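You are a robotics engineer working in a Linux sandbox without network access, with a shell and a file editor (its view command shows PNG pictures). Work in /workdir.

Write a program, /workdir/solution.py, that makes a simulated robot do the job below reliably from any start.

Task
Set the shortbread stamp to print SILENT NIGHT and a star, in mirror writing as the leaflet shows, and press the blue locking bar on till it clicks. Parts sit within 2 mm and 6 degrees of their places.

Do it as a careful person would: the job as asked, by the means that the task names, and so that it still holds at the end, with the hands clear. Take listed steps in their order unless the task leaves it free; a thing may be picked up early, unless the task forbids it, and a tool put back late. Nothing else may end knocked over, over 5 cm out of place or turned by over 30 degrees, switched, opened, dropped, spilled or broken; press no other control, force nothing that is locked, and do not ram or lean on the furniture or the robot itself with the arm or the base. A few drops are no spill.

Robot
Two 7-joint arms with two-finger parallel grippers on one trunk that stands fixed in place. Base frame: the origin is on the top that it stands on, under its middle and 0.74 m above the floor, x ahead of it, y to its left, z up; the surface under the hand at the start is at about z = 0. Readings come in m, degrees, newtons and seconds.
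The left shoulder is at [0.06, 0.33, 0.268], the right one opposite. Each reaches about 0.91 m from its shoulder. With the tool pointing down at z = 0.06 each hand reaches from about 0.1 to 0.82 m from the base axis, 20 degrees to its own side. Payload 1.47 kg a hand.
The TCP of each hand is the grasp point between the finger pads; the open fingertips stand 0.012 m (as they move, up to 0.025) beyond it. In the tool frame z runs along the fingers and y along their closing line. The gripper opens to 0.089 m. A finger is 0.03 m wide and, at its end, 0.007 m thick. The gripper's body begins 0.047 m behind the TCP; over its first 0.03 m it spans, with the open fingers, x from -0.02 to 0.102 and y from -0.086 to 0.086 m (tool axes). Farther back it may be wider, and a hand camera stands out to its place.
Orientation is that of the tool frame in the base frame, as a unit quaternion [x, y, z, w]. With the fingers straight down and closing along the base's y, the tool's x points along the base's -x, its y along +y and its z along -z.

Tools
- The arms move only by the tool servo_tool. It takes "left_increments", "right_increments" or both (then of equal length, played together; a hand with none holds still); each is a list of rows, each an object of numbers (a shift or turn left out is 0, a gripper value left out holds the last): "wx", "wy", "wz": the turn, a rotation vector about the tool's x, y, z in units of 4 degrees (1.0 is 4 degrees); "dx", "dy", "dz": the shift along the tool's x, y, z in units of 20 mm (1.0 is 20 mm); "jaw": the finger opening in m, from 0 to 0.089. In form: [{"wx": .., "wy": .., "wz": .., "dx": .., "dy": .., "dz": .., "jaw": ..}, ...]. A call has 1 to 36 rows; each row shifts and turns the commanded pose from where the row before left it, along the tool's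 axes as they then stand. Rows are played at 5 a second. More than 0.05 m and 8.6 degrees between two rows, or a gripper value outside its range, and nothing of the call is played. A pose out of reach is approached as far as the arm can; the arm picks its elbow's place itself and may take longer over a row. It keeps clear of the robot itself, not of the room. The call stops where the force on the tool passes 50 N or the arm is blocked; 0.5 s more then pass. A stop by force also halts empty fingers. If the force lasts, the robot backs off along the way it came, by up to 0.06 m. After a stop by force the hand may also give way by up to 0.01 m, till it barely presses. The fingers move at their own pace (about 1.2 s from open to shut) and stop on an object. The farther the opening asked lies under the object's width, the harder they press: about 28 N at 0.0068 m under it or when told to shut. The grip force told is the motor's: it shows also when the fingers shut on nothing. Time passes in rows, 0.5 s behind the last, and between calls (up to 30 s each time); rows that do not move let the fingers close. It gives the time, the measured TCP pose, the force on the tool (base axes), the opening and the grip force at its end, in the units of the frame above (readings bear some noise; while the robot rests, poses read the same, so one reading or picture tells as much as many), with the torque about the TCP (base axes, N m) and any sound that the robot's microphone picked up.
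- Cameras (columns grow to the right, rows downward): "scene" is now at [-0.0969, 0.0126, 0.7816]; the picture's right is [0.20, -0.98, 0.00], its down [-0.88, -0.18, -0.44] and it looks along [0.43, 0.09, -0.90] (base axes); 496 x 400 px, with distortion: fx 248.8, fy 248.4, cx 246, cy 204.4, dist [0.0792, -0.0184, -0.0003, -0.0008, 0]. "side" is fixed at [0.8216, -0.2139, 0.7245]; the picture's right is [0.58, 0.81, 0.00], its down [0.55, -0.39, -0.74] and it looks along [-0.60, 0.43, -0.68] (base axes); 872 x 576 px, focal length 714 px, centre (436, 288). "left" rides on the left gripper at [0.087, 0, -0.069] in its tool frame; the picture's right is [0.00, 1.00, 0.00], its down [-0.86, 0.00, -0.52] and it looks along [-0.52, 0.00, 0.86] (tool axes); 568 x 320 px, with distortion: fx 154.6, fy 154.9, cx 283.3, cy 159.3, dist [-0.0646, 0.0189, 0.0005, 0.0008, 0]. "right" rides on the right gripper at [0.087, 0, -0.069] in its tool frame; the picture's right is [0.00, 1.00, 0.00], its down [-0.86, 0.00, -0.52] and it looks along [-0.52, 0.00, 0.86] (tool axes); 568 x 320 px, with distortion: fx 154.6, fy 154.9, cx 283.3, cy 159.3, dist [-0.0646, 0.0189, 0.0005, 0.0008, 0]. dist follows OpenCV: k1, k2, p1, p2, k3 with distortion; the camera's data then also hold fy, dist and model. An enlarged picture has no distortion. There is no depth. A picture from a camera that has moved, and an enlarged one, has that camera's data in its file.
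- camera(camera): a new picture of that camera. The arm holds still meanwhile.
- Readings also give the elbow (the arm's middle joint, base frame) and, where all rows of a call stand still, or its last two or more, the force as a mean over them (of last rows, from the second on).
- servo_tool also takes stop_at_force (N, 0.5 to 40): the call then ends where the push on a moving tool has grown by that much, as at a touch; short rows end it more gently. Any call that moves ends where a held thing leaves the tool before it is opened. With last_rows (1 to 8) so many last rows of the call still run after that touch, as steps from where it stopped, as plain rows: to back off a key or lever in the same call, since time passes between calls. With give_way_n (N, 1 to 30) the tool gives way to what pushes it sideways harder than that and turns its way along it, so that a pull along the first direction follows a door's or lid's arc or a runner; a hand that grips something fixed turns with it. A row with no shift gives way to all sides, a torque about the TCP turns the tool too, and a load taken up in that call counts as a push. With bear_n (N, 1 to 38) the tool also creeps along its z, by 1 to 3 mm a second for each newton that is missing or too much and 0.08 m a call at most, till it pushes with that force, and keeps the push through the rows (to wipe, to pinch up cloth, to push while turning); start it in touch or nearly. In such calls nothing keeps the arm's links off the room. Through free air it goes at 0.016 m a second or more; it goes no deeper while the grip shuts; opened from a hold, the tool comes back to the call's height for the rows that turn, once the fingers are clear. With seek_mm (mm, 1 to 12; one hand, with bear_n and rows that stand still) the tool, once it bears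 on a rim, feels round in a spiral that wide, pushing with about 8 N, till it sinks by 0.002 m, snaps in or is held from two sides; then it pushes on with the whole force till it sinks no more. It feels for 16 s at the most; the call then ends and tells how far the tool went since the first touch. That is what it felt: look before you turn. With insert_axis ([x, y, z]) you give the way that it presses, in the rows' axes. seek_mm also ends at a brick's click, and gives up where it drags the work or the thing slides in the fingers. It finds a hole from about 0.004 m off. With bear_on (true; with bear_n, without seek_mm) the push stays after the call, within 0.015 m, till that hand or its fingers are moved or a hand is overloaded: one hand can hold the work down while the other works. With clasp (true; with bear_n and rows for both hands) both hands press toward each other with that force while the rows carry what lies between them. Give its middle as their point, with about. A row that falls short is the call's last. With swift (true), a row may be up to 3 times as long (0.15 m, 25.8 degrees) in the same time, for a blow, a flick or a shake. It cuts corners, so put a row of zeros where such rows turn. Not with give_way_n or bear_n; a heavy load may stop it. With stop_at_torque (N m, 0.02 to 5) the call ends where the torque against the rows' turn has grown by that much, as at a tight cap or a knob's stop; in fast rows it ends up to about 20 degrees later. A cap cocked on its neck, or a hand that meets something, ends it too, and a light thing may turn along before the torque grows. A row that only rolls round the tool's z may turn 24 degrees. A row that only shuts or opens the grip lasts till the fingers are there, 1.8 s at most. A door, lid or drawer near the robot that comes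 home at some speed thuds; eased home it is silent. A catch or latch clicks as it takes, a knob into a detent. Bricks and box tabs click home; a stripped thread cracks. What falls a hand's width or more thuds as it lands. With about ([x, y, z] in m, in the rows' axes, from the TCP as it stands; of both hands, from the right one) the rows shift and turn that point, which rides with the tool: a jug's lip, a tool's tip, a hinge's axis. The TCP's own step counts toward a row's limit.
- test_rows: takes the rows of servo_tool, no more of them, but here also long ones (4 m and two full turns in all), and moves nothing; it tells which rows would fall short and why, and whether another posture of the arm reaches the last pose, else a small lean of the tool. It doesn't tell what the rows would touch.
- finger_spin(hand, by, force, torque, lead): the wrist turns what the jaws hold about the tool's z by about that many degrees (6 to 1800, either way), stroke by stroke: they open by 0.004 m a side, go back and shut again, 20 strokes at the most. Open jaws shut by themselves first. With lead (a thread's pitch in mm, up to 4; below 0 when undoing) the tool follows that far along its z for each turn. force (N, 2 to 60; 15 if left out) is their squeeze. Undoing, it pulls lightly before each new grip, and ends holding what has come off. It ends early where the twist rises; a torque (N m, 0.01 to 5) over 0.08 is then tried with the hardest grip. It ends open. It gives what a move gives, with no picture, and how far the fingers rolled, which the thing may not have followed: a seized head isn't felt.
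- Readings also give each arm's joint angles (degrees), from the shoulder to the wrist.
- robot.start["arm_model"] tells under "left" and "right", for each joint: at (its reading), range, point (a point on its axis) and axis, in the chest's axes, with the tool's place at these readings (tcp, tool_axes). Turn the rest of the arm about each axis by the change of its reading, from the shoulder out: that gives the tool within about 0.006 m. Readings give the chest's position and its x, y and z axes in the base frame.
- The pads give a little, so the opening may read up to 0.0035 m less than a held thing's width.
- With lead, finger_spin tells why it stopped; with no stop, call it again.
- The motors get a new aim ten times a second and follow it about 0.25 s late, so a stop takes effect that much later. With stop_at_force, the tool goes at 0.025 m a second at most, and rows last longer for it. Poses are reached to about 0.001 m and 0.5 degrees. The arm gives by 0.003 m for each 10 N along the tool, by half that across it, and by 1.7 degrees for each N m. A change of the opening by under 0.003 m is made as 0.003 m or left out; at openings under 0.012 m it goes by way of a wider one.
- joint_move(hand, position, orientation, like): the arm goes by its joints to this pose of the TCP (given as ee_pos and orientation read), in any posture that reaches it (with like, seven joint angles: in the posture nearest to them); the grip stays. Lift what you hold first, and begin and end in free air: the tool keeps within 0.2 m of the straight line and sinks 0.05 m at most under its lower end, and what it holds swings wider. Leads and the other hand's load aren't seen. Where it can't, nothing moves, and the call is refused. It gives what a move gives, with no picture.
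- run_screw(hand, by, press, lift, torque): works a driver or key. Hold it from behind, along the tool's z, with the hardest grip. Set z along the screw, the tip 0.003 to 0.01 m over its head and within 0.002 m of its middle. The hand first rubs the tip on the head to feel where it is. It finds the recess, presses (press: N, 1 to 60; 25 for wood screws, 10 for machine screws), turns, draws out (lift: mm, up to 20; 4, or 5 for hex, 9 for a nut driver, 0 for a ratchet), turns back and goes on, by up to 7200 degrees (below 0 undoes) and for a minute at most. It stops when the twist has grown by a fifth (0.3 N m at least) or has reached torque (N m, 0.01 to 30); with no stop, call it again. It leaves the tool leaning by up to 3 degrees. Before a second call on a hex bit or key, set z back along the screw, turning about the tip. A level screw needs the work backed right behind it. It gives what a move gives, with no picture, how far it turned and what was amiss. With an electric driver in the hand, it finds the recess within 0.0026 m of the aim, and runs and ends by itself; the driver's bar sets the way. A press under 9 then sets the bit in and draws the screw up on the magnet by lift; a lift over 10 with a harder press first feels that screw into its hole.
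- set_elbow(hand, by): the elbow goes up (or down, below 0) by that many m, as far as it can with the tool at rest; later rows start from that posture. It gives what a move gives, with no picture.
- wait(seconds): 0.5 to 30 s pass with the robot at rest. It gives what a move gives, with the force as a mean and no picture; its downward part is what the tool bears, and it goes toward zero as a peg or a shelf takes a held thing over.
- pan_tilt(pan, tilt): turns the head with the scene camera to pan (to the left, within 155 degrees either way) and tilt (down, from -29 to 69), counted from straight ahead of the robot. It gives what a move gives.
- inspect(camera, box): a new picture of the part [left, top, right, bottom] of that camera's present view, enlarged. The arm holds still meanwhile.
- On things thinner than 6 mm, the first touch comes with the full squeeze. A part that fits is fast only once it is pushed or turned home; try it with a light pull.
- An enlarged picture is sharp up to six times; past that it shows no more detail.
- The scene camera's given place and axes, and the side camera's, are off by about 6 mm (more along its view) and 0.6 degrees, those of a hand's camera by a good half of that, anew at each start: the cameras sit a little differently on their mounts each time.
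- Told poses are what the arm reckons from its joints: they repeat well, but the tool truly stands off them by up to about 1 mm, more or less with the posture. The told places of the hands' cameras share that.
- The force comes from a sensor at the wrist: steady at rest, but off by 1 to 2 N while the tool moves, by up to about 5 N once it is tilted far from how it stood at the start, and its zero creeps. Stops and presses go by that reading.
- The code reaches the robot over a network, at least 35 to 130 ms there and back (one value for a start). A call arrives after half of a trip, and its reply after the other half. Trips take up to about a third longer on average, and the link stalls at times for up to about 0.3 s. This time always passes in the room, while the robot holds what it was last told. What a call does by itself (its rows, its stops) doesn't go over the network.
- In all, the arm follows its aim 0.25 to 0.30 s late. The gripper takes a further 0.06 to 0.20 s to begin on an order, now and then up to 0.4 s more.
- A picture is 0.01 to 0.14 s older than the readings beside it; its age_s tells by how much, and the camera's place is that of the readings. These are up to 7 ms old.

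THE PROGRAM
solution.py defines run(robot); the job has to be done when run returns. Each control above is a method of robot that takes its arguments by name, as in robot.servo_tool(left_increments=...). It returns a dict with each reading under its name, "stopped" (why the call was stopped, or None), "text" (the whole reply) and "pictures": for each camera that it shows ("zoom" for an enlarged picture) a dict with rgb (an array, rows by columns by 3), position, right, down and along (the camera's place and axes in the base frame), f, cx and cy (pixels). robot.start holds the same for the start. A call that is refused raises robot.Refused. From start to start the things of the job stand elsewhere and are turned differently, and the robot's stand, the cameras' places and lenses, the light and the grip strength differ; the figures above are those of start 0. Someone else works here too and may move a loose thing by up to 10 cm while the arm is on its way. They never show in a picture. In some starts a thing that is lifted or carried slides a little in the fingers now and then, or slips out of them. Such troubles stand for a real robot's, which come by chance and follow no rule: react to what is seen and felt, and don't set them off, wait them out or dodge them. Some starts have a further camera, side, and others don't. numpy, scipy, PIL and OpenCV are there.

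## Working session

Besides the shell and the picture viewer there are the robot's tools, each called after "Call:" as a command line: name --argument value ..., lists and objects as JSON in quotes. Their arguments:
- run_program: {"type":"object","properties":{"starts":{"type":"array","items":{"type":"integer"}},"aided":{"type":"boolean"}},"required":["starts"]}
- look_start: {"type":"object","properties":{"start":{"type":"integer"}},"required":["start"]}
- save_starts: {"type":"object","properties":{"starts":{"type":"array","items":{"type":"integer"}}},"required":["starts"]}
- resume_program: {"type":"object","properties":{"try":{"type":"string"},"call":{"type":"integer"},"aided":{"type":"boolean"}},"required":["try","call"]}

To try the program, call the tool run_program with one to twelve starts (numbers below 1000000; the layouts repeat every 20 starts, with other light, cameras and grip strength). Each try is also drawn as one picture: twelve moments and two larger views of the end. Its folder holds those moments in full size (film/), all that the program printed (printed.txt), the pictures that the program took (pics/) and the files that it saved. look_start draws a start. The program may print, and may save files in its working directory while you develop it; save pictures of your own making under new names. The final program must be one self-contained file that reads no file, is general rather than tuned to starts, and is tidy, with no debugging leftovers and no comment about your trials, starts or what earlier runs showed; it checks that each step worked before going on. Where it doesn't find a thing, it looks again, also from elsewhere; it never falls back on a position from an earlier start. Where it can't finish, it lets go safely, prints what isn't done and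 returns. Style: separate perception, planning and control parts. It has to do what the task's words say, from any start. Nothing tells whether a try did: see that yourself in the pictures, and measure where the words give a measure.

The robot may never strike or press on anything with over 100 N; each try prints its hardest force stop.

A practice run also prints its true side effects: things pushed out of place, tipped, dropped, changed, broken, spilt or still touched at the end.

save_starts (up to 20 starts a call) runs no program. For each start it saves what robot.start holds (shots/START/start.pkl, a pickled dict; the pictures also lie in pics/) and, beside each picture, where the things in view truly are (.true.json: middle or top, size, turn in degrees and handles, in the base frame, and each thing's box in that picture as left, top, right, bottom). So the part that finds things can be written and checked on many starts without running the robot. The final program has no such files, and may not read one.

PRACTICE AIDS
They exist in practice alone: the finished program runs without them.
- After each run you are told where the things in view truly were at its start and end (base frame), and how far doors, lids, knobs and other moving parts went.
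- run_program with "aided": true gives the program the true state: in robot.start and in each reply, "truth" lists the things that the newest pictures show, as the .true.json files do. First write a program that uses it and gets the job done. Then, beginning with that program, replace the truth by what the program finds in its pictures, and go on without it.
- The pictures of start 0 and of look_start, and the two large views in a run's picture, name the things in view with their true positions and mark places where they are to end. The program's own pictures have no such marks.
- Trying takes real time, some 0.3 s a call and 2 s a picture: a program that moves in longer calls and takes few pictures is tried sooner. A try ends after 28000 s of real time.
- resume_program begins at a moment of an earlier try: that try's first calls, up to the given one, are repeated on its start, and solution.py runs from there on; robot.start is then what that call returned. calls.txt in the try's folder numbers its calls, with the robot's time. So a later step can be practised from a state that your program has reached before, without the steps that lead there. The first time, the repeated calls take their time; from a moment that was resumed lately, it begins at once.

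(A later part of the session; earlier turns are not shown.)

View /workdir/pics/m.png

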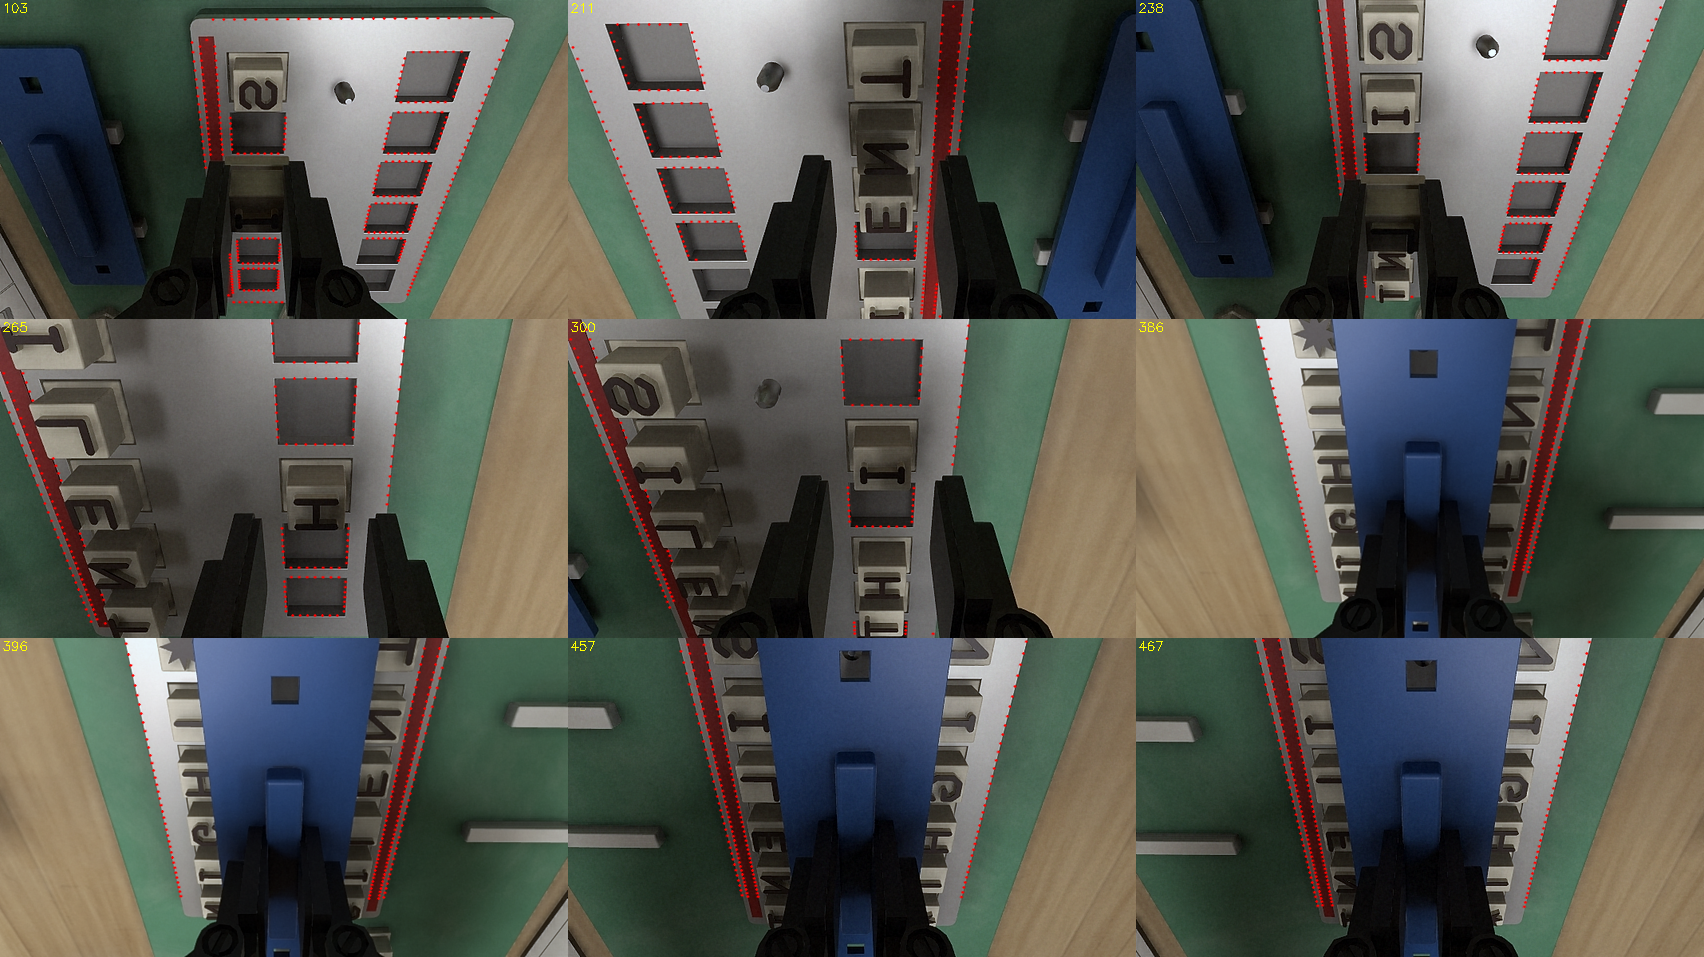

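```bash
cd /workdir; ls; wc -l src/*.py; cat build.py; cat sub.py; cat rec.py
```

```text
__pycache__
build.py
cache.py
collect.py
data
dev.py
exp1.py
exp2.py
exp3.py
exp4.py
fmt2.py
lib0.py
mont.py
pics
rec.py
runs
shots
show.py
solution.py
src
src_old
start0
sub.py
t.py
t_dims.py
t_glyph.py
t_held.py
t_kin.py
t_plate.py
t_plate2.py
t_tile.py
trace.py
  165 src/a_geometry.py
  115 src/b_robot.py
  233 src/c_parts.py
  195 src/d_perception.py
  389 src/e_finding.py
  282 src/f_planning.py
  224 src/g_control.py
  110 src/h_looking.py
  163 src/i_handling.py
  101 src/j_job.py
 1977 total
import sys,glob
mods=sorted(glob.glob('/workdir/src/[a-z]_*.py'))
src=''.join(open(m).read() for m in mods)
for extra in sys.argv[1:]: src+='\n\n'+open(extra).read()
open('/workdir/solution.py','w').write(src)
compile(src,'solution.py','exec'); print(len(src.splitlines()),'lines')
def sub(p,*pairs):
    import glob
    p=glob.glob('/workdir/src/'+p+'*')[0]; s=open(p).read()
    for a,b in zip(pairs[::2],pairs[1::2]):
        assert s.count(a)==1,(p,a,s.count(a)); s=s.replace(a,b)
    open(p,'w').write(s)
import pickle, time, traceback
np.set_printoptions(precision=3, suppress=True, linewidth=200)
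class Recorder:
    def __init__(s, robot):
        s._r = robot; s.start = robot.start; s.Refused = robot.Refused
        s._f = open('rec.pk', 'wb'); pickle.dump(dict(robot.start), s._f)
    def __getattr__(s, name):
        def call(**a):
            try: r = getattr(s._r, name)(**a)
            except s.Refused as e:
                pickle.dump((name, a, str(e)), s._f); raise
            pickle.dump((name, a, dict(r)), s._f); s._f.flush(); return r
        return call
_plain_run = run
def run(robot):
    t = time.time(); rec = Recorder(robot)
    try: _plain_run(rec)
    except Exception: print(traceback.format_exc()[-600:])
    print('wall %.0f cpu %.0f' % (time.time() - t, time.process_time()))
```

```bash
cd /workdir; cat src/a_*.py src/b_*.py src/c_*.py
```

```text
import functools
import itertools
import re
from dataclasses import dataclass, field

import cv2
import numpy as np
from scipy import sparse
from scipy.optimize import least_squares
from scipy.spatial.transform import Rotation

# =============================================================================
# Geometry
# =============================================================================

MM = 0.001
X, Y, Z = np.eye(3)


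def frame(pos=(0, 0, 0), rotvec_deg=(0, 0, 0)):
    """A pose as a 4 x 4 matrix."""
    pose = np.eye(4)
    pose[:3, :3] = Rotation.from_rotvec(np.asarray(rotvec_deg, float), degrees=True).as_matrix()
    pose[:3, 3] = pos
    return pose


def turned(axis, degrees):
    return frame(rotvec_deg=axis * degrees)


def from_axes(x, y, z, pos):
    pose = np.eye(4)
    pose[:3] = np.column_stack([x, y, z, pos])
    return pose


def inverse(pose):
    return np.linalg.inv(pose)


def apply(pose, points):
    return np.asarray(points) @ pose[:3, :3].T + pose[:3, 3]


def unit(v):
    return v / np.maximum(np.linalg.norm(v, axis=-1, keepdims=True), 1e-12)


def rotvec(pose):
    """The turn of a pose as a rotation vector in degrees."""
    return Rotation.from_matrix(pose[:3, :3]).as_rotvec(degrees=True)


def wrap(degrees):
    return (degrees + 180.0) % 360.0 - 180.0


def tilt_of(pose):
    """Degrees between a pose's z axis and straight up."""
    return float(np.degrees(np.arccos(np.clip(pose[2, 2], -1, 1))))


def heading_of(pose):
    return float(np.degrees(np.arctan2(pose[1, 0], pose[0, 0])))


def distance(a, b):
    return float(np.linalg.norm(a[:3, 3] - b[:3, 3]))


def angle_between(a, b):
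    return float(np.linalg.norm(rotvec(inverse(a) @ b)))


def shifted(pose, by):
    return frame(by) @ pose


def swing(a, b):
    """The shortest turn that takes direction a to direction b."""
    axis = np.cross(a, b)
    return turned(unit(axis), np.degrees(np.arctan2(np.linalg.norm(axis), a @ b)))


def levelled(pose, z):
    """The upright pose at height z with this pose's place and heading."""
    return frame([*pose[:2, 3], z]) @ turned(Z, heading_of(pose))


@dataclass
class Boxes:
    """Boxes, each with a pose at its middle and three half sizes."""
    poses: np.ndarray
    halves: np.ndarray

    @staticmethod
    def spanning(*corner_pairs):
        low, high = np.array(corner_pairs, float).reshape(-1, 2, 3).transpose(1, 0, 2)
        poses = np.tile(np.eye(4), (len(low), 1, 1))
        poses[:, :3, 3] = (low + high) / 2
        return Boxes(poses, np.abs(high - low) / 2)

    def __add__(self, other):
        return Boxes(np.concatenate([self.poses, other.poses]),
                     np.concatenate([self.halves, other.halves]))

    def at(self, pose):
        return Boxes(pose @ self.poses, self.halves)

    def grown(self, margin):
        return Boxes(self.poses, self.halves + margin)

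    def corners(self):
        signs = np.array(list(itertools.product((-1, 1), repeat=3)))
        offsets = (signs * self.halves[:, None]) @ self.poses[:, :3, :3].transpose(0, 2, 1)
        return (offsets + self.poses[:, None, :3, 3]).reshape(-1, 3)

    def lowest(self):
        return self.corners()[:, 2].min()

    def local(self, points):
        """Points (n, 3) in the axes of every box: (boxes, n, 3)."""
        return (points[None] - self.poses[:, None, :3, 3]) @ self.poses[:, :3, :3]

    def distance_to(self, points):
        """Signed distance from each point to the nearest box."""
        over = np.abs(self.local(points)) - self.halves[:, None]
        outside = np.linalg.norm(np.maximum(over, 0), axis=2)
        return (outside + np.minimum(over.max(axis=2), 0)).min(axis=0, initial=np.inf)

    def hide(self, eye, points):
        """Which points are hidden from the eye by a box."""
        start = self.local(eye[None])
        along = self.local(points) - start
        along[np.abs(along) < 1e-12] = 1e-12
        a, b = (-self.halves[:, None] - start) / along, (self.halves[:, None] - start) / along
        enter, leave = np.minimum(a, b).max(axis=2), np.maximum(a, b).min(axis=2)
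        return ((enter < leave) & (enter < 1) & (leave > 0)).any(axis=0)

    def gap_to(self, other, enough=0.05):
        """A lower bound on the gap between two sets of boxes (negative: overlap)."""
        offset = other.poses[None, :, :3, 3] - self.poses[:, None, :3, 3]
        reach = (np.linalg.norm(self.halves, axis=1)[:, None]
                 + np.linalg.norm(other.halves, axis=1)[None])
        i, j = np.nonzero(np.linalg.norm(offset, axis=2) - reach < enough)
        if not len(i):
            return enough
        a, b = self.poses[i, :3, :3], other.poses[j, :3, :3]
        rows_a, rows_b = a.transpose(0, 2, 1), b.transpose(0, 2, 1)
        crossed = unit(np.cross(rows_a[:, :, None], rows_b[:, None]).reshape(-1, 9, 3))
        axes = np.concatenate([rows_a, rows_b, crossed], axis=1)
        gaps = (np.abs(axes @ offset[i, j][:, :, None])
                - np.abs(axes @ a) @ self.halves[i][:, :, None]
                - np.abs(axes @ b) @ other.halves[j][:, :, None])[:, :, 0]
        gaps[np.linalg.norm(axes, axis=2) < 0.5] = -np.inf
        return min(enough, float(gaps.max(axis=1).min()))


NO_BOXES = Boxes.spanning()


def block(width, depth, low, high):
    """The corner pair of a box that is centred on the z axis; sizes in mm."""
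    return np.array([[-width / 2, -depth / 2, low], [width / 2, depth / 2, high]]) * MM


# =============================================================================
# The robot's shape
# =============================================================================

TOOL_DOWN = turned(Y, 180)
CAMERA_IN_TOOL = frame((0.087, 0, -0.069)) @ turned(Y, -31.14) @ turned(Z, 90)
WIDE_OPEN = 0.088
FINGER_HALF_WIDTH = 0.015
HEAD_POST = np.array([[0.012 - 0.1 * z, 0, z, 0.05 if z < 0.1 else 0.035]
                      for z in np.arange(0.02, 0.8, 0.04)])
ROBOT_FEET = Boxes.spanning(block(100, 100, 0, 50) + 0.01 * X,
                            *[block(124, 124, 0, 15) + (0.06, y, 0) for y in (-0.33, 0.33)])


def finger_reach(gap):
    """How far the fingertips stand beyond the TCP at this opening."""
    return float(np.interp(gap, [0, 0.019, 0.03, 0.04, 0.06, 0.075, 0.089],
                           [0.0244, 0.0252, 0.0249, 0.0242, 0.0213, 0.0175, 0.0123]))


def finger_boxes(gap):
    tip, inner, w = finger_reach(gap), gap / 2, FINGER_HALF_WIDTH
    pairs = []
    for s in (-1, 1):
        pairs += [((-w, s * inner, tip - 0.04), (w, s * (inner + 0.007), tip)),
                  ((-0.008, s * inner, tip - 0.04), (0.008, s * (inner + 0.018), tip - 0.02)),
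                  ((-0.016, s * inner, tip - 0.06), (0.016, s * (inner + 0.024), tip - 0.034))]
    return Boxes.spanning(*pairs)


def body_boxes(gap):
    """The gripper's body, its knuckles and the camera on its stalk."""
    knuckle = 0.058 + 0.32 * gap
    body = Boxes.spanning(((-0.02, -0.052, -0.085), (0.02, 0.052, -0.047)),
                          ((-0.008, -knuckle, -0.075), (0.008, knuckle, -0.035)),
                          ((-0.035, -0.05, -0.15), (0.035, 0.05, -0.085)),
                          ((-0.058, -0.018, -0.125), (-0.02, 0.018, -0.078)))
    camera = Boxes.spanning(((-0.016, -0.016, -0.032), (0.016, 0.016, 0)),
                            ((-0.006, 0, -0.028), (0.006, 0.08, -0.012)))
    return body + camera.at(CAMERA_IN_TOOL)


class Chain:
    """Kinematics of one arm. Joint angles come in rows of seven, in degrees."""

    def __init__(self, model, chest):
        self.zero = np.array(model["at"], float)
        self.limits = np.array(model["range"], float)
        self.points = apply(chest, model["point"])
        self.axes = unit(np.array(model["axis"], float) @ chest[:3, :3].T)
        self.tool = chest @ from_axes(*np.array(model["tool_axes"], float), model["tcp"])
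        self.shoulder = self.points[0]
        self.column = np.array([[*self.shoulder[:2], z, r] for z, r in
                                ((0.0, 0.065), (0.05, 0.05), (0.1, 0.05), (0.15, 0.05),
                                 (0.2, 0.06), (0.268, 0.075))])
        self.link_balls = self._cover_links()

    def _cover_links(self):
        """(link, centre, radius) of balls that cover the arm from the shoulder out."""
        shoulder, _, upper, elbow, wrist, _, flange = self.points
        bend = wrist + self.axes[4] * ((elbow - wrist) @ self.axes[4]) * 0.65
        knee = flange - self.tool[:3, 2] * 0.085
        runs = ((1, shoulder, upper, 5, 0.06), (2, upper, elbow, 2, 0.07),
                (3, elbow, bend, 3, 0.065), (4, bend, wrist, 5, 0.048),
                (4, wrist - 0.035 * self.axes[5], wrist + 0.035 * self.axes[5], 2, 0.052),
                (5, knee, flange, 3, 0.045))
        return [(link, centre, radius) for link, a, b, count, radius in runs
                for centre in np.linspace(a, b, count)]

    def link_motions(self, joints):
        angles = np.radians(joints - self.zero)
        motions = np.tile(np.eye(4), (len(joints), 7, 1, 1))
        turns = Rotation.from_rotvec((angles[:, :, None] * self.axes).reshape(-1, 3))
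        motions[:, :, :3, :3] = turns.as_matrix().reshape(-1, 7, 3, 3)
        motions[:, :, :3, 3] = self.points - (motions[:, :, :3, :3] @ self.points[:, :, None])[..., 0]
        for k in range(1, 7):
            motions[:, k] = motions[:, k - 1] @ motions[:, k]
        return motions

    def balls(self, joints):
        """Balls (postures, n, 4) that cover the arm: centre and radius."""
        motions = self.link_motions(joints)
        return np.stack([np.column_stack([motions[:, link, :3, :3] @ centre + motions[:, link, :3, 3],
                                          np.full(len(joints), radius)])
                         for link, centre, radius in self.link_balls], axis=1)

    def postures(self, targets):
        """Elbow-up joint angles for tool poses, and whether each pose is reached."""
        targets = np.asarray(targets)
        outward = targets[:, :3, 3] - 0.24 * targets[:, :3, 2] - self.shoulder
        azimuth = np.degrees(np.arctan2(outward[:, 1], outward[:, 0]))
        camera_side = np.degrees(np.arctan2(-targets[:, 0, 1], targets[:, 1, 1])) + 180
        sense = np.sign(self.axes[0, 2])
        joints = np.tile([0.0, -5, 0, 135, 0, 50, 0], (len(targets), 1))
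        joints[:, 0] = sense * azimuth
        joints[:, 6] = sense * wrap(azimuth - camera_side)
        free = [0, 1, 3, 4, 5, 6]
        for _ in range(25):
            motions = self.link_motions(joints)
            tools = motions[:, 6] @ self.tool
            turn = Rotation.from_matrix(targets[:, :3, :3] @ tools[:, :3, :3].transpose(0, 2, 1))
            error = np.hstack([targets[:, :3, 3] - tools[:, :3, 3], 0.3 * turn.as_rotvec()])
            if np.abs(error).max() < 0.0005:
                break
            axes = (motions[:, :, :3, :3] @ self.axes[:, :, None])[..., 0]
            points = (motions[:, :, :3, :3] @ self.points[:, :, None])[..., 0] + motions[:, :, :3, 3]
            jac = np.concatenate([np.cross(axes, tools[:, None, :3, 3] - points), 0.3 * axes], 2)[:, free]
            step = np.linalg.solve(jac @ jac.transpose(0, 2, 1) + 2e-4 * np.eye(6), jac @ error[:, :, None])
            step = np.degrees(step[..., 0])
            joints[:, free] += step / np.maximum(1, np.abs(step).max(axis=1, keepdims=True) / 25)
            joints[:, :6] = np.clip(joints[:, :6], self.limits[:6, 0] + 4, self.limits[:6, 1] - 4)
        joints[:, 6] = wrap(joints[:, 6])
        return joints, np.abs(error).max(axis=1) < 0.002


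# =============================================================================
# The parts: sizes, letters and the edges that they show
# =============================================================================

BOARD_TOP, PLATE_TOP = 0.010, 0.025
LINES = ("SILENT", "NIGHT*")
POCKET_PITCH, ROW_OFFSET, POCKET_DEPTH = 0.028, 0.036, 0.005
PEG_OFFSET, PEG_HEIGHT = 0.065, 0.012
HALF_TURN_ALIKE = "HINOS*"

# Centre lines of the letters in mm, in mirror writing as they are seen on the tiles.
STROKES = {
    "E": [[(-4.65, 5.9), (4.65, 5.9), (4.65, -5.9), (-4.65, -5.9)], [(4.65, 0), (-2.7, 0)]],
    "G": [[(-4.9, 3.55), (-2.9, 5.9), (2.45, 5.9), (4.9, 3.25), (4.9, -3.25), (2.45, -5.9),
           (-2.9, -5.9), (-4.9, -3.85), (-4.9, -0.6), (-1.1, -0.6)]],
    "H": [[(-4.9, 5.9), (-4.9, -5.9)], [(4.9, 5.9), (4.9, -5.9)], [(-4.9, 0), (4.9, 0)]],
    "I": [[(0, 5.9), (0, -5.9)], [(-2.1, 5.9), (2.1, 5.9)], [(-2.1, -5.9), (2.1, -5.9)]],
    "J": [[(-4.25, 5.9), (-4.25, -3.0), (-1.85, -5.9), (2.05, -5.9), (4.2, -3.4)]],
    "L": [[(4.65, 5.9), (4.65, -5.9), (-4.65, -5.9)]],
    "N": [[(-4.9, 5.9), (-4.9, -5.9), (4.9, 5.9), (4.9, -5.9)]],
    "O": [[(-4.9, 3.25), (-2.45, 5.9), (2.45, 5.9), (4.9, 3.25), (4.9, -3.25), (2.45, -5.9),
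           (-2.45, -5.9), (-4.9, -3.25), (-4.9, 3.25)]],
    "S": [[(-4.9, 3.65), (-2.9, 5.9), (2.9, 5.9), (4.9, 3.9), (4.9, 2.15), (2.9, 0), (-2.9, 0),
           (-4.9, -2.15), (-4.9, -3.9), (-2.9, -5.9), (2.9, -5.9), (4.9, -3.65)]],
    "T": [[(-4.85, 5.9), (4.85, 5.9)], [(0, 5.9), (0, -5.9)]],
    "Y": [[(-4.9, 5.9), (0, 0), (4.9, 5.9)], [(0, 0), (0, -5.9)]],
}
LETTERS = [*STROKES, "*"]


@dataclass
class Outline:
    """Sample points on the edges that a part shows in a picture, in the part's axes.

    An edge lies between the faces `top` and `side`. A dark edge is darker away from `side`,
    and its colour runs down the side by `relief`; the others are rounded by `relief`.
    """
    points: np.ndarray
    top: np.ndarray
    side: np.ndarray
    dark: np.ndarray
    relief: np.ndarray

    def __add__(self, other):
        return Outline(*map(np.concatenate, zip(vars(self).values(), vars(other).values())))

    def __getitem__(self, keep):
        return Outline(*(values[keep] for values in vars(self).values()))


@dataclass
class Shape:
    """A part's edges and the boxes that it fills."""
    outline: Outline
    solid: Boxes


def joined(items):
    first, *rest = items
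    return sum(rest, first)


def edge(a, b, top, side, step, dark=False, relief=0.0, trim=1.2 * MM):
    length = np.linalg.norm(b - a)
    count = max(1, int(round((length - 2 * trim) / step)))
    part = (trim + (np.arange(count) + 0.5) / count * (length - 2 * trim)) / length
    ones = np.ones(count)
    return Outline(a + np.outer(part, b - a), np.outer(ones, top), np.outer(ones, side),
                   np.full(count, dark), relief * ones)


def rim(corners, level, step, **style):
    """The four level edges of a box at its low (0) or high (1) end."""
    (x0, y0, _), (x1, y1, _) = corners
    z = corners[level][2]
    ring = np.array([(x0, y0, z), (x1, y0, z), (x1, y1, z), (x0, y1, z)])
    return joined([edge(ring[k], ring[(k + 1) % 4], Z if level else -Z, side, step, **style)
                   for k, side in enumerate((-Y, X, Y, -X))])


def uprights(corners, step, **style):
    return joined([edge(np.array([corners[i][0], corners[j][1], corners[0][2]]),
                        np.array([corners[i][0], corners[j][1], corners[1][2]]),
                        X * (2 * i - 1), Y * (2 * j - 1), step, **style)
                   for i in (0, 1) for j in (0, 1)])


FLANGE, BODY = block(21.9, 23.9, 0, 5.7), block(17.6, 18.6, 5.7, 18.9)
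LETTER_LEVEL, LETTER_CAP, TILE_MIDDLE = 21.95 * MM, 0.6 * MM, 10 * MM * Z
TILE_SOLID = Boxes.spanning(FLANGE, BODY, block(12, 14, 18.9, 22))


def stepped(base, top, step, relief, **base_style):
    """The shape of a small box that stands on a wide one."""
    edges = [rim(base, level, step, relief=relief, **base_style) for level in (0, 1)]
    edges += [uprights(base, step, relief=relief), uprights(top, step, relief=relief),
              rim(top[[0, 0]] * [(1, 1, 1), (-1, -1, 1)], 1, step), rim(top, 1, step, relief=relief)]
    return Shape(joined(edges), Boxes.spanning(base, top))


BLANK_TILE = stepped(FLANGE, BODY, MM, 0.45 * MM)


def letter_mask(letter):
    """A letter as a picture of 20 px a mm with its middle at (200, 200); rows go along y."""
    def pixels(points):
        return np.round((np.array(points) * 20 + 200) * 16).astype(np.int32)

    mask = np.zeros((401, 401), np.uint8)
    if letter == "*":
        angle, radius = np.arange(16) * np.pi / 8, np.tile([7.4, 4.0], 8)
        points = np.column_stack([radius * np.cos(angle), radius * np.sin(angle)])
        return cv2.fillPoly(mask, [pixels(points)], 255, shift=4)
    return cv2.polylines(mask, [pixels(line) for line in STROKES[letter]], False, 255, 44, shift=4)


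def lettered_tile(letter):
    mask = letter_mask(letter)
    contours = cv2.findContours(mask, cv2.RETR_LIST, cv2.CHAIN_APPROX_NONE)[0]
    columns, rows = np.concatenate([contour[::14, 0] for contour in contours]).T
    down, right = np.gradient(cv2.GaussianBlur(mask.astype(np.float32), (0, 0), 3))
    ones = np.ones(len(rows))
    points = np.column_stack([(columns - 200) / 20 * MM, (rows - 200) / 20 * MM, LETTER_LEVEL * ones])
    outward = -unit(np.column_stack([right[rows, columns], down[rows, columns], 0 * ones]))
    printed = Outline(points, np.outer(ones, Z), outward, ones > 0, LETTER_CAP * ones)
    return Shape(BLANK_TILE.outline + printed, BLANK_TILE.solid)


TILE_SHAPES = {None: BLANK_TILE, **{letter: lettered_tile(letter) for letter in LETTERS}}


@dataclass(frozen=True)
class Slot:
    """A pocket of the plate. The plate's y axis points to its red stripe, beside the top row."""
    row: int
    column: int

    @property
    def letter(self):
        return LINES[self.row][::-1][self.column]

    @property
    def mouth(self):
        return np.array([(self.column - 2.5) * POCKET_PITCH, (1 - 2 * self.row) * ROW_OFFSET, 0])

    @property
    def seat(self):
        """The pose of a seated tile in the plate's axes."""
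        return frame(self.mouth - POCKET_DEPTH * Z)


SLOTS = [Slot(row, column) for row in range(2) for column in range(6)]
PEGS = [side * PEG_OFFSET * X for side in (-1, 1)]
STRIPE, STRIPE_MIDDLE = block(173.9, 5.85, 0, 0), 0.056 * Y
PLATE_BODY = block(189.9, 123.9, -15, 0)
PLATE_SOLID = Boxes.spanning(PLATE_BODY, *[block(7, 7, 0, PEG_HEIGHT / MM) + peg for peg in PEGS])


def plate_shape(filled=()):
    """The plate with the rims of its open pockets; the tiles in the others only hide things."""
    edges = [rim(PLATE_BODY, 1, 4 * MM, trim=7 * MM),
             rim(STRIPE + STRIPE_MIDDLE, 1, 3 * MM, dark=True)]
    edges += [rim(block(22.9, 24.85, 0, 0) + slot.mouth, 1, 3 * MM, dark=True)
              for slot in SLOTS if slot not in filled]
    return Shape(joined(edges), joined([PLATE_SOLID] + [TILE_SOLID.at(slot.seat) for slot in filled]))


BLADE, HANDLE = block(163.8, 50.8, 0, 3.7), block(79.5, 11.5, 3.7, 13.4)
BAR = stepped(BLADE, HANDLE, 3 * MM, 0.4 * MM, trim=4 * MM)
BAR.outline += joined([rim(block(7.9, 7.9, 3.7, 3.7) + peg, 1, MM, dark=True) for peg in PEGS])
BAR_SEAT = frame((FLANGE[1, 2] - POCKET_DEPTH) * Z)


@dataclass(eq=False)
class Tile:
    """A loose tile: the pose of the middle of its foot, and its letter if that can be seen."""
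    pose: np.ndarray
    letter: str = None

    @property
    def middle(self):
        return apply(self.pose, TILE_MIDDLE)

    @property
    def upright(self):
        return tilt_of(self.pose) < 1


TABLE = Boxes.spanning(((-1, -1, -0.1), (1, 1, 0)))
BEYOND_THE_WORK = Boxes.spanning(((0.44, -1, 0), (1, 1, 0.17)), ((0.55, -1, 0), (1, 1, 0.28)))


@dataclass
class Scene:
    """What is known about the things on the table."""
    plate: np.ndarray = None
    bar: np.ndarray = None
    board: Boxes = field(default_factory=Boxes.spanning)
    leaflet: Boxes = field(default_factory=lambda: BEYOND_THE_WORK)
    clutter: Boxes = field(default_factory=Boxes.spanning)
    tiles: list = field(default_factory=list)
    filled: set = field(default_factory=set)
    locked: bool = False

    def open_slots(self):
        return [slot for slot in SLOTS if slot not in self.filled]

    def is_clear(self, slot, but):
        """Whether no other loose tile lies in the way of this slot."""
        shaft = Boxes.spanning(block(24, 26, 0, 45)).at(self.plate @ slot.seat)
        return all(shaft.gap_to(TILE_SOLID.at(tile.pose)) > 0 for tile in self.tiles if tile is not but)

    def stamp(self):
        return plate_shape(self.filled).solid.at(self.plate)

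    def standing(self, but=None):
        """All that stands on the table or the board, but for one tile or the bar."""
        solids = [self.leaflet, self.clutter] + [TILE_SOLID.at(t.pose) for t in self.tiles if t is not but]
        solids += [] if self.plate is None else [self.stamp()]
        solids += [] if self.bar is None or self.bar is but else [BAR.solid.at(self.bar)]
        return joined(solids)

    def solids(self, but=None):
        return TABLE + self.board + self.standing(but)

    def level_under(self, point):
        """The height of the surface that bears a thing whose middle is at this point."""
        for solid, top in ((Boxes.spanning(PLATE_BODY).at(self.plate), PLATE_TOP), (self.board, BOARD_TOP)):
            if solid.distance_to(np.array([[*point[:2], top]]))[0] < 1.5 * MM:
                return top
        return 0.0
```

```bash
cd /workdir; cat src/d_*.py
```

```text
# =============================================================================
# Perception: pictures and model fitting
# =============================================================================

PIXEL_CENTRE = 0.5


class View:
    """An undistorted picture with its camera's pose."""

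    def __init__(self, picture, mount_error=np.eye(4), white=1.0):
        self.rgb = (picture["rgb"] / white).astype(np.float32)
        self.f = float(picture["f"])
        self.centre = np.array([picture["cx"], picture["cy"]], float) - PIXEL_CENTRE
        axes = Rotation.from_matrix(np.column_stack([picture[k] for k in ("right", "down", "along")]))
        self.told = frame(picture["position"], axes.as_rotvec(degrees=True))
        self.pose = self.told @ mount_error
        self.smooth = cv2.GaussianBlur(self.rgb, (0, 0), 0.8)
        self.blockers = NO_BOXES

    @property
    def eye(self):
        return self.pose[:3, 3]

    def project(self, points):
        seen = (points - self.eye) @ self.pose[:3, :3]
        return self.centre + self.f * seen[..., :2] / np.maximum(seen[..., 2:], 1e-6)

    def contains(self, pixels, border=0.0):
        size = np.array(self.rgb.shape[1::-1]) - 1
        return ((pixels >= border) & (pixels <= size - border)).all(axis=-1)

    def sample(self, pixels):
        return cv2.remap(self.smooth, pixels.astype(np.float32), None, cv2.INTER_LINEAR,
                         borderMode=cv2.BORDER_REPLICATE)

    def scale_at(self, point):
        """Pixels per metre at this point of the room."""
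        return self.f / ((point - self.eye) @ self.pose[:3, 2])


def slide_to_level(eye, points, level):
    """Where the lines from the eye through the points meet a level plane."""
    rays = points - eye
    return eye + rays * (level - eye[2]) / np.minimum(rays[..., 2:], -1e-3)


class Patch:
    """A rectangle in the x-y plane of a pose, redrawn from pictures taken at one place."""

    def __init__(self, views, pose, half_sizes, step):
        self.pose, self.step, self.eye = pose, step, views[0].eye
        self.middle = np.round(np.array(half_sizes) / step).astype(int)
        x, y = np.meshgrid(*(np.arange(-n, n + 1) * step for n in self.middle))
        self.points = apply(pose, np.dstack([x, y, 0 * x]))
        self.rgb, self.seen = np.zeros(self.points.shape, np.float32), np.zeros(x.shape, bool)
        for view in views:
            pixels = view.project(self.points)
            inside = view.contains(pixels)
            self.rgb[inside | ~self.seen] = view.sample(pixels)[inside | ~self.seen]
            self.seen |= inside

    def point_at(self, pixel):
        return apply(self.pose, [*(np.asarray(pixel) - self.middle) * self.step, 0])

    def covered_by(self, boxes):
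        """The mask of the pixels that these boxes cover."""
        mask, local = np.zeros(self.seen.shape, np.uint8), inverse(self.pose)
        for corners in apply(local, boxes.corners()).reshape(-1, 8, 3):
            pixels = slide_to_level(apply(local, self.eye), corners, 0)[:, :2] / self.step + self.middle
            cv2.fillConvexPoly(mask, cv2.convexHull(np.round(pixels).astype(np.int32)), 1)
        return mask > 0

    def tints(self):
        """Green over red and blue over red, as logarithms."""
        red, green, blue = np.log(cv2.GaussianBlur(self.rgb, (0, 0), 0.8) + 6).transpose(2, 0, 1)
        return green - red, blue - red


def visible_edges(view, shape, pose):
    """The edge samples that a view shows: outline, room points, pixels and picture normals."""
    outline, eye = shape.outline, apply(inverse(pose), view.eye)
    sight = unit(eye - outline.points)
    on_top, on_side = (sight * outline.top).sum(1), (sight * outline.side).sum(1)
    tangent, bisector = np.cross(outline.top, outline.side), outline.top + outline.side
    across = unit(np.cross(tangent, sight))
    across *= np.sign((across * np.where(outline.dark[:, None], outline.side, bisector)).sum(1))[:, None]
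    crest = np.where(((on_top > 0) & (on_side > 0))[:, None], unit(bisector), across)
    shift = np.where(outline.dark[:, None], -outline.top * (on_side > 0)[:, None], crest - bisector)
    local = outline.points + outline.relief[:, None] * shift
    points = apply(pose, local)
    pixels = view.project(points)
    keep = np.where(outline.dark, on_top > 0.2, np.maximum(on_top, on_side) > 0) & view.contains(pixels, 2)
    keep &= ~shape.solid.grown(-0.15 * MM).hide(eye, outline.points) & ~view.blockers.hide(view.eye, points)
    points, pixels = points[keep], pixels[keep]
    ahead = unit(view.project(points + MM * tangent[keep] @ pose[:3, :3].T) - pixels)
    normals = np.column_stack([-ahead[:, 1], ahead[:, 0]])
    outward = view.project(points + MM * across[keep] @ pose[:3, :3].T) - pixels
    return outline[keep], points, pixels, normals * np.sign((normals * outward).sum(1))[:, None]


def nearest_steps(view, pixels, normals, dark, reach):
    """For each sample, the offset in pixels of the nearest clear step in colour, and its clearness."""
    along = np.arange(-np.ceil(reach) - 2, np.ceil(reach) + 2.5, 0.5)
    line = pixels[:, None] + along[:, None] * normals[:, None]
    beside = 1.5 * normals[:, None, ::-1] * (1, -1)
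    profile = (view.sample(line - beside) + view.sample(line) + view.sample(line + beside)) / 3
    slope = (profile[:, 2:] - profile[:, :-2]) / (profile.mean(axis=(1, 2))[:, None, None] + 25)
    strength = np.where(dark[:, None], slope.mean(axis=2), np.sqrt((slope ** 2).mean(axis=2)))
    before, here, after = strength[:, :-2], strength[:, 1:-1], strength[:, 2:]
    along = along[2:-2]
    merit = np.where((here >= before) & (here > after) & (here > 0), here, 0) * np.exp(-2 * (along / reach) ** 2)
    best = (np.arange(len(pixels)), merit.argmax(axis=1))
    bend = np.minimum(before[best] - 2 * here[best] + after[best], -1e-9)
    offset = along[best[1]] + 0.25 * np.clip((before[best] - after[best]) / bend, -1, 1)
    peak = np.where(merit[best] > 0, here[best], 0)
    return offset, peak ** 2 / (peak ** 2 + 0.02 ** 2)


@dataclass
class Fit:
    """A fitted pose, the share of its visible edges that the pictures confirm, and their number."""
    pose: np.ndarray
    support: float
    samples: int

    @property
    def merit(self):
        return (self.support - 0.35) * self.samples


FREE = (1, 1, 1, 90, 90, 90)
RESTING = (1, 1, 1e-6, 1e-3, 1e-3, 90)


def best_fit(fits):
    return max(fits, key=lambda fit: fit.merit, default=None)


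def fit_outline(views, shape, pose, reach, give=RESTING, axes=np.eye(3)):
    """Moves a part's pose till its outline lies on the edges in the pictures.

    reach is how far off (m) the edges may be at first; give is how far the pose may be
    expected to be off, in m along and in degrees about the given axes.
    """
    stiffness = np.append(1 / np.concatenate([give[:3], np.radians(give[3:])]) ** 2, 1 / 0.5 ** 2)
    total, support, samples = np.zeros(7), 0.0, 0
    for narrowing in (1, 1, 0.7, 0.5, 0.35, 0.25, 0.15, 0.1, 0.1):
        rows, misses, weights, confirmed = [], [], [], []
        for view in views:
            seen, points, pixels, normals = visible_edges(view, shape, pose)
            if not len(points):
                continue
            scale = view.scale_at(pose[:3, 3])
            width = max(2.0, reach * narrowing * scale)
            offset, clear = nearest_steps(view, pixels, normals, seen.dark, width)
            offset = offset - total[6] * seen.dark
            ray = (points - view.eye) @ view.pose[:3, :3]
            pull = np.column_stack([normals, -(normals * ray[:, :2]).sum(1) / ray[:, 2]])
            pull = (pull * view.f / ray[:, 2:]) @ view.pose[:3, :3].T
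            rows.append(np.column_stack([pull @ axes, np.cross(points - pose[:3, 3], pull) @ axes, seen.dark]))
            misses.append(offset)
            weights.append(clear / (1 + (offset / (0.35 * width)) ** 2) ** 2 / (0.6 * width) ** 2)
            confirmed.append(clear * np.exp(-0.5 * (offset / max(1.0, 0.3 * MM * scale)) ** 2))
        if not rows:
            break
        rows, misses, weights, confirmed = map(np.concatenate, (rows, misses, weights, confirmed))
        step = np.linalg.solve(rows.T @ (weights[:, None] * rows) + np.diag(stiffness),
                               rows.T @ (weights * misses) - stiffness * total)
        total += step
        pose = frame(pose[:3, 3] + axes @ step[:3], np.degrees(axes @ step[3:6])) @ shifted(pose, -pose[:3, 3])
        support, samples = float(confirmed.mean()), len(confirmed)
    return Fit(pose, support, samples)


def fit_mount(sightings, plate):
    """The camera's error on its mount and the plate's pose, from sightings of the plate.

    Each sighting is the told camera pose and the plate's pose in the camera's axes.
    """
    probes = np.array([slot.mouth for slot in SLOTS])

    def unpack(p):
        return frame(p[:3] * MM, p[3:6]), frame([*p[6:8] * MM, 0]) @ plate @ turned(Z, p[8])

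    def misses(p):
        error, pose = unpack(p)
        return np.concatenate([apply(told @ error @ seen, probes) - apply(pose, probes)
                               for told, seen in sightings]).ravel() / MM

    solution = least_squares(lambda p: np.append(misses(p), 0.02 * p[:6]), np.zeros(9),
                             loss="soft_l1", f_scale=0.5).x
    return *unpack(solution), np.sqrt(np.mean(misses(solution) ** 2)) * MM
```

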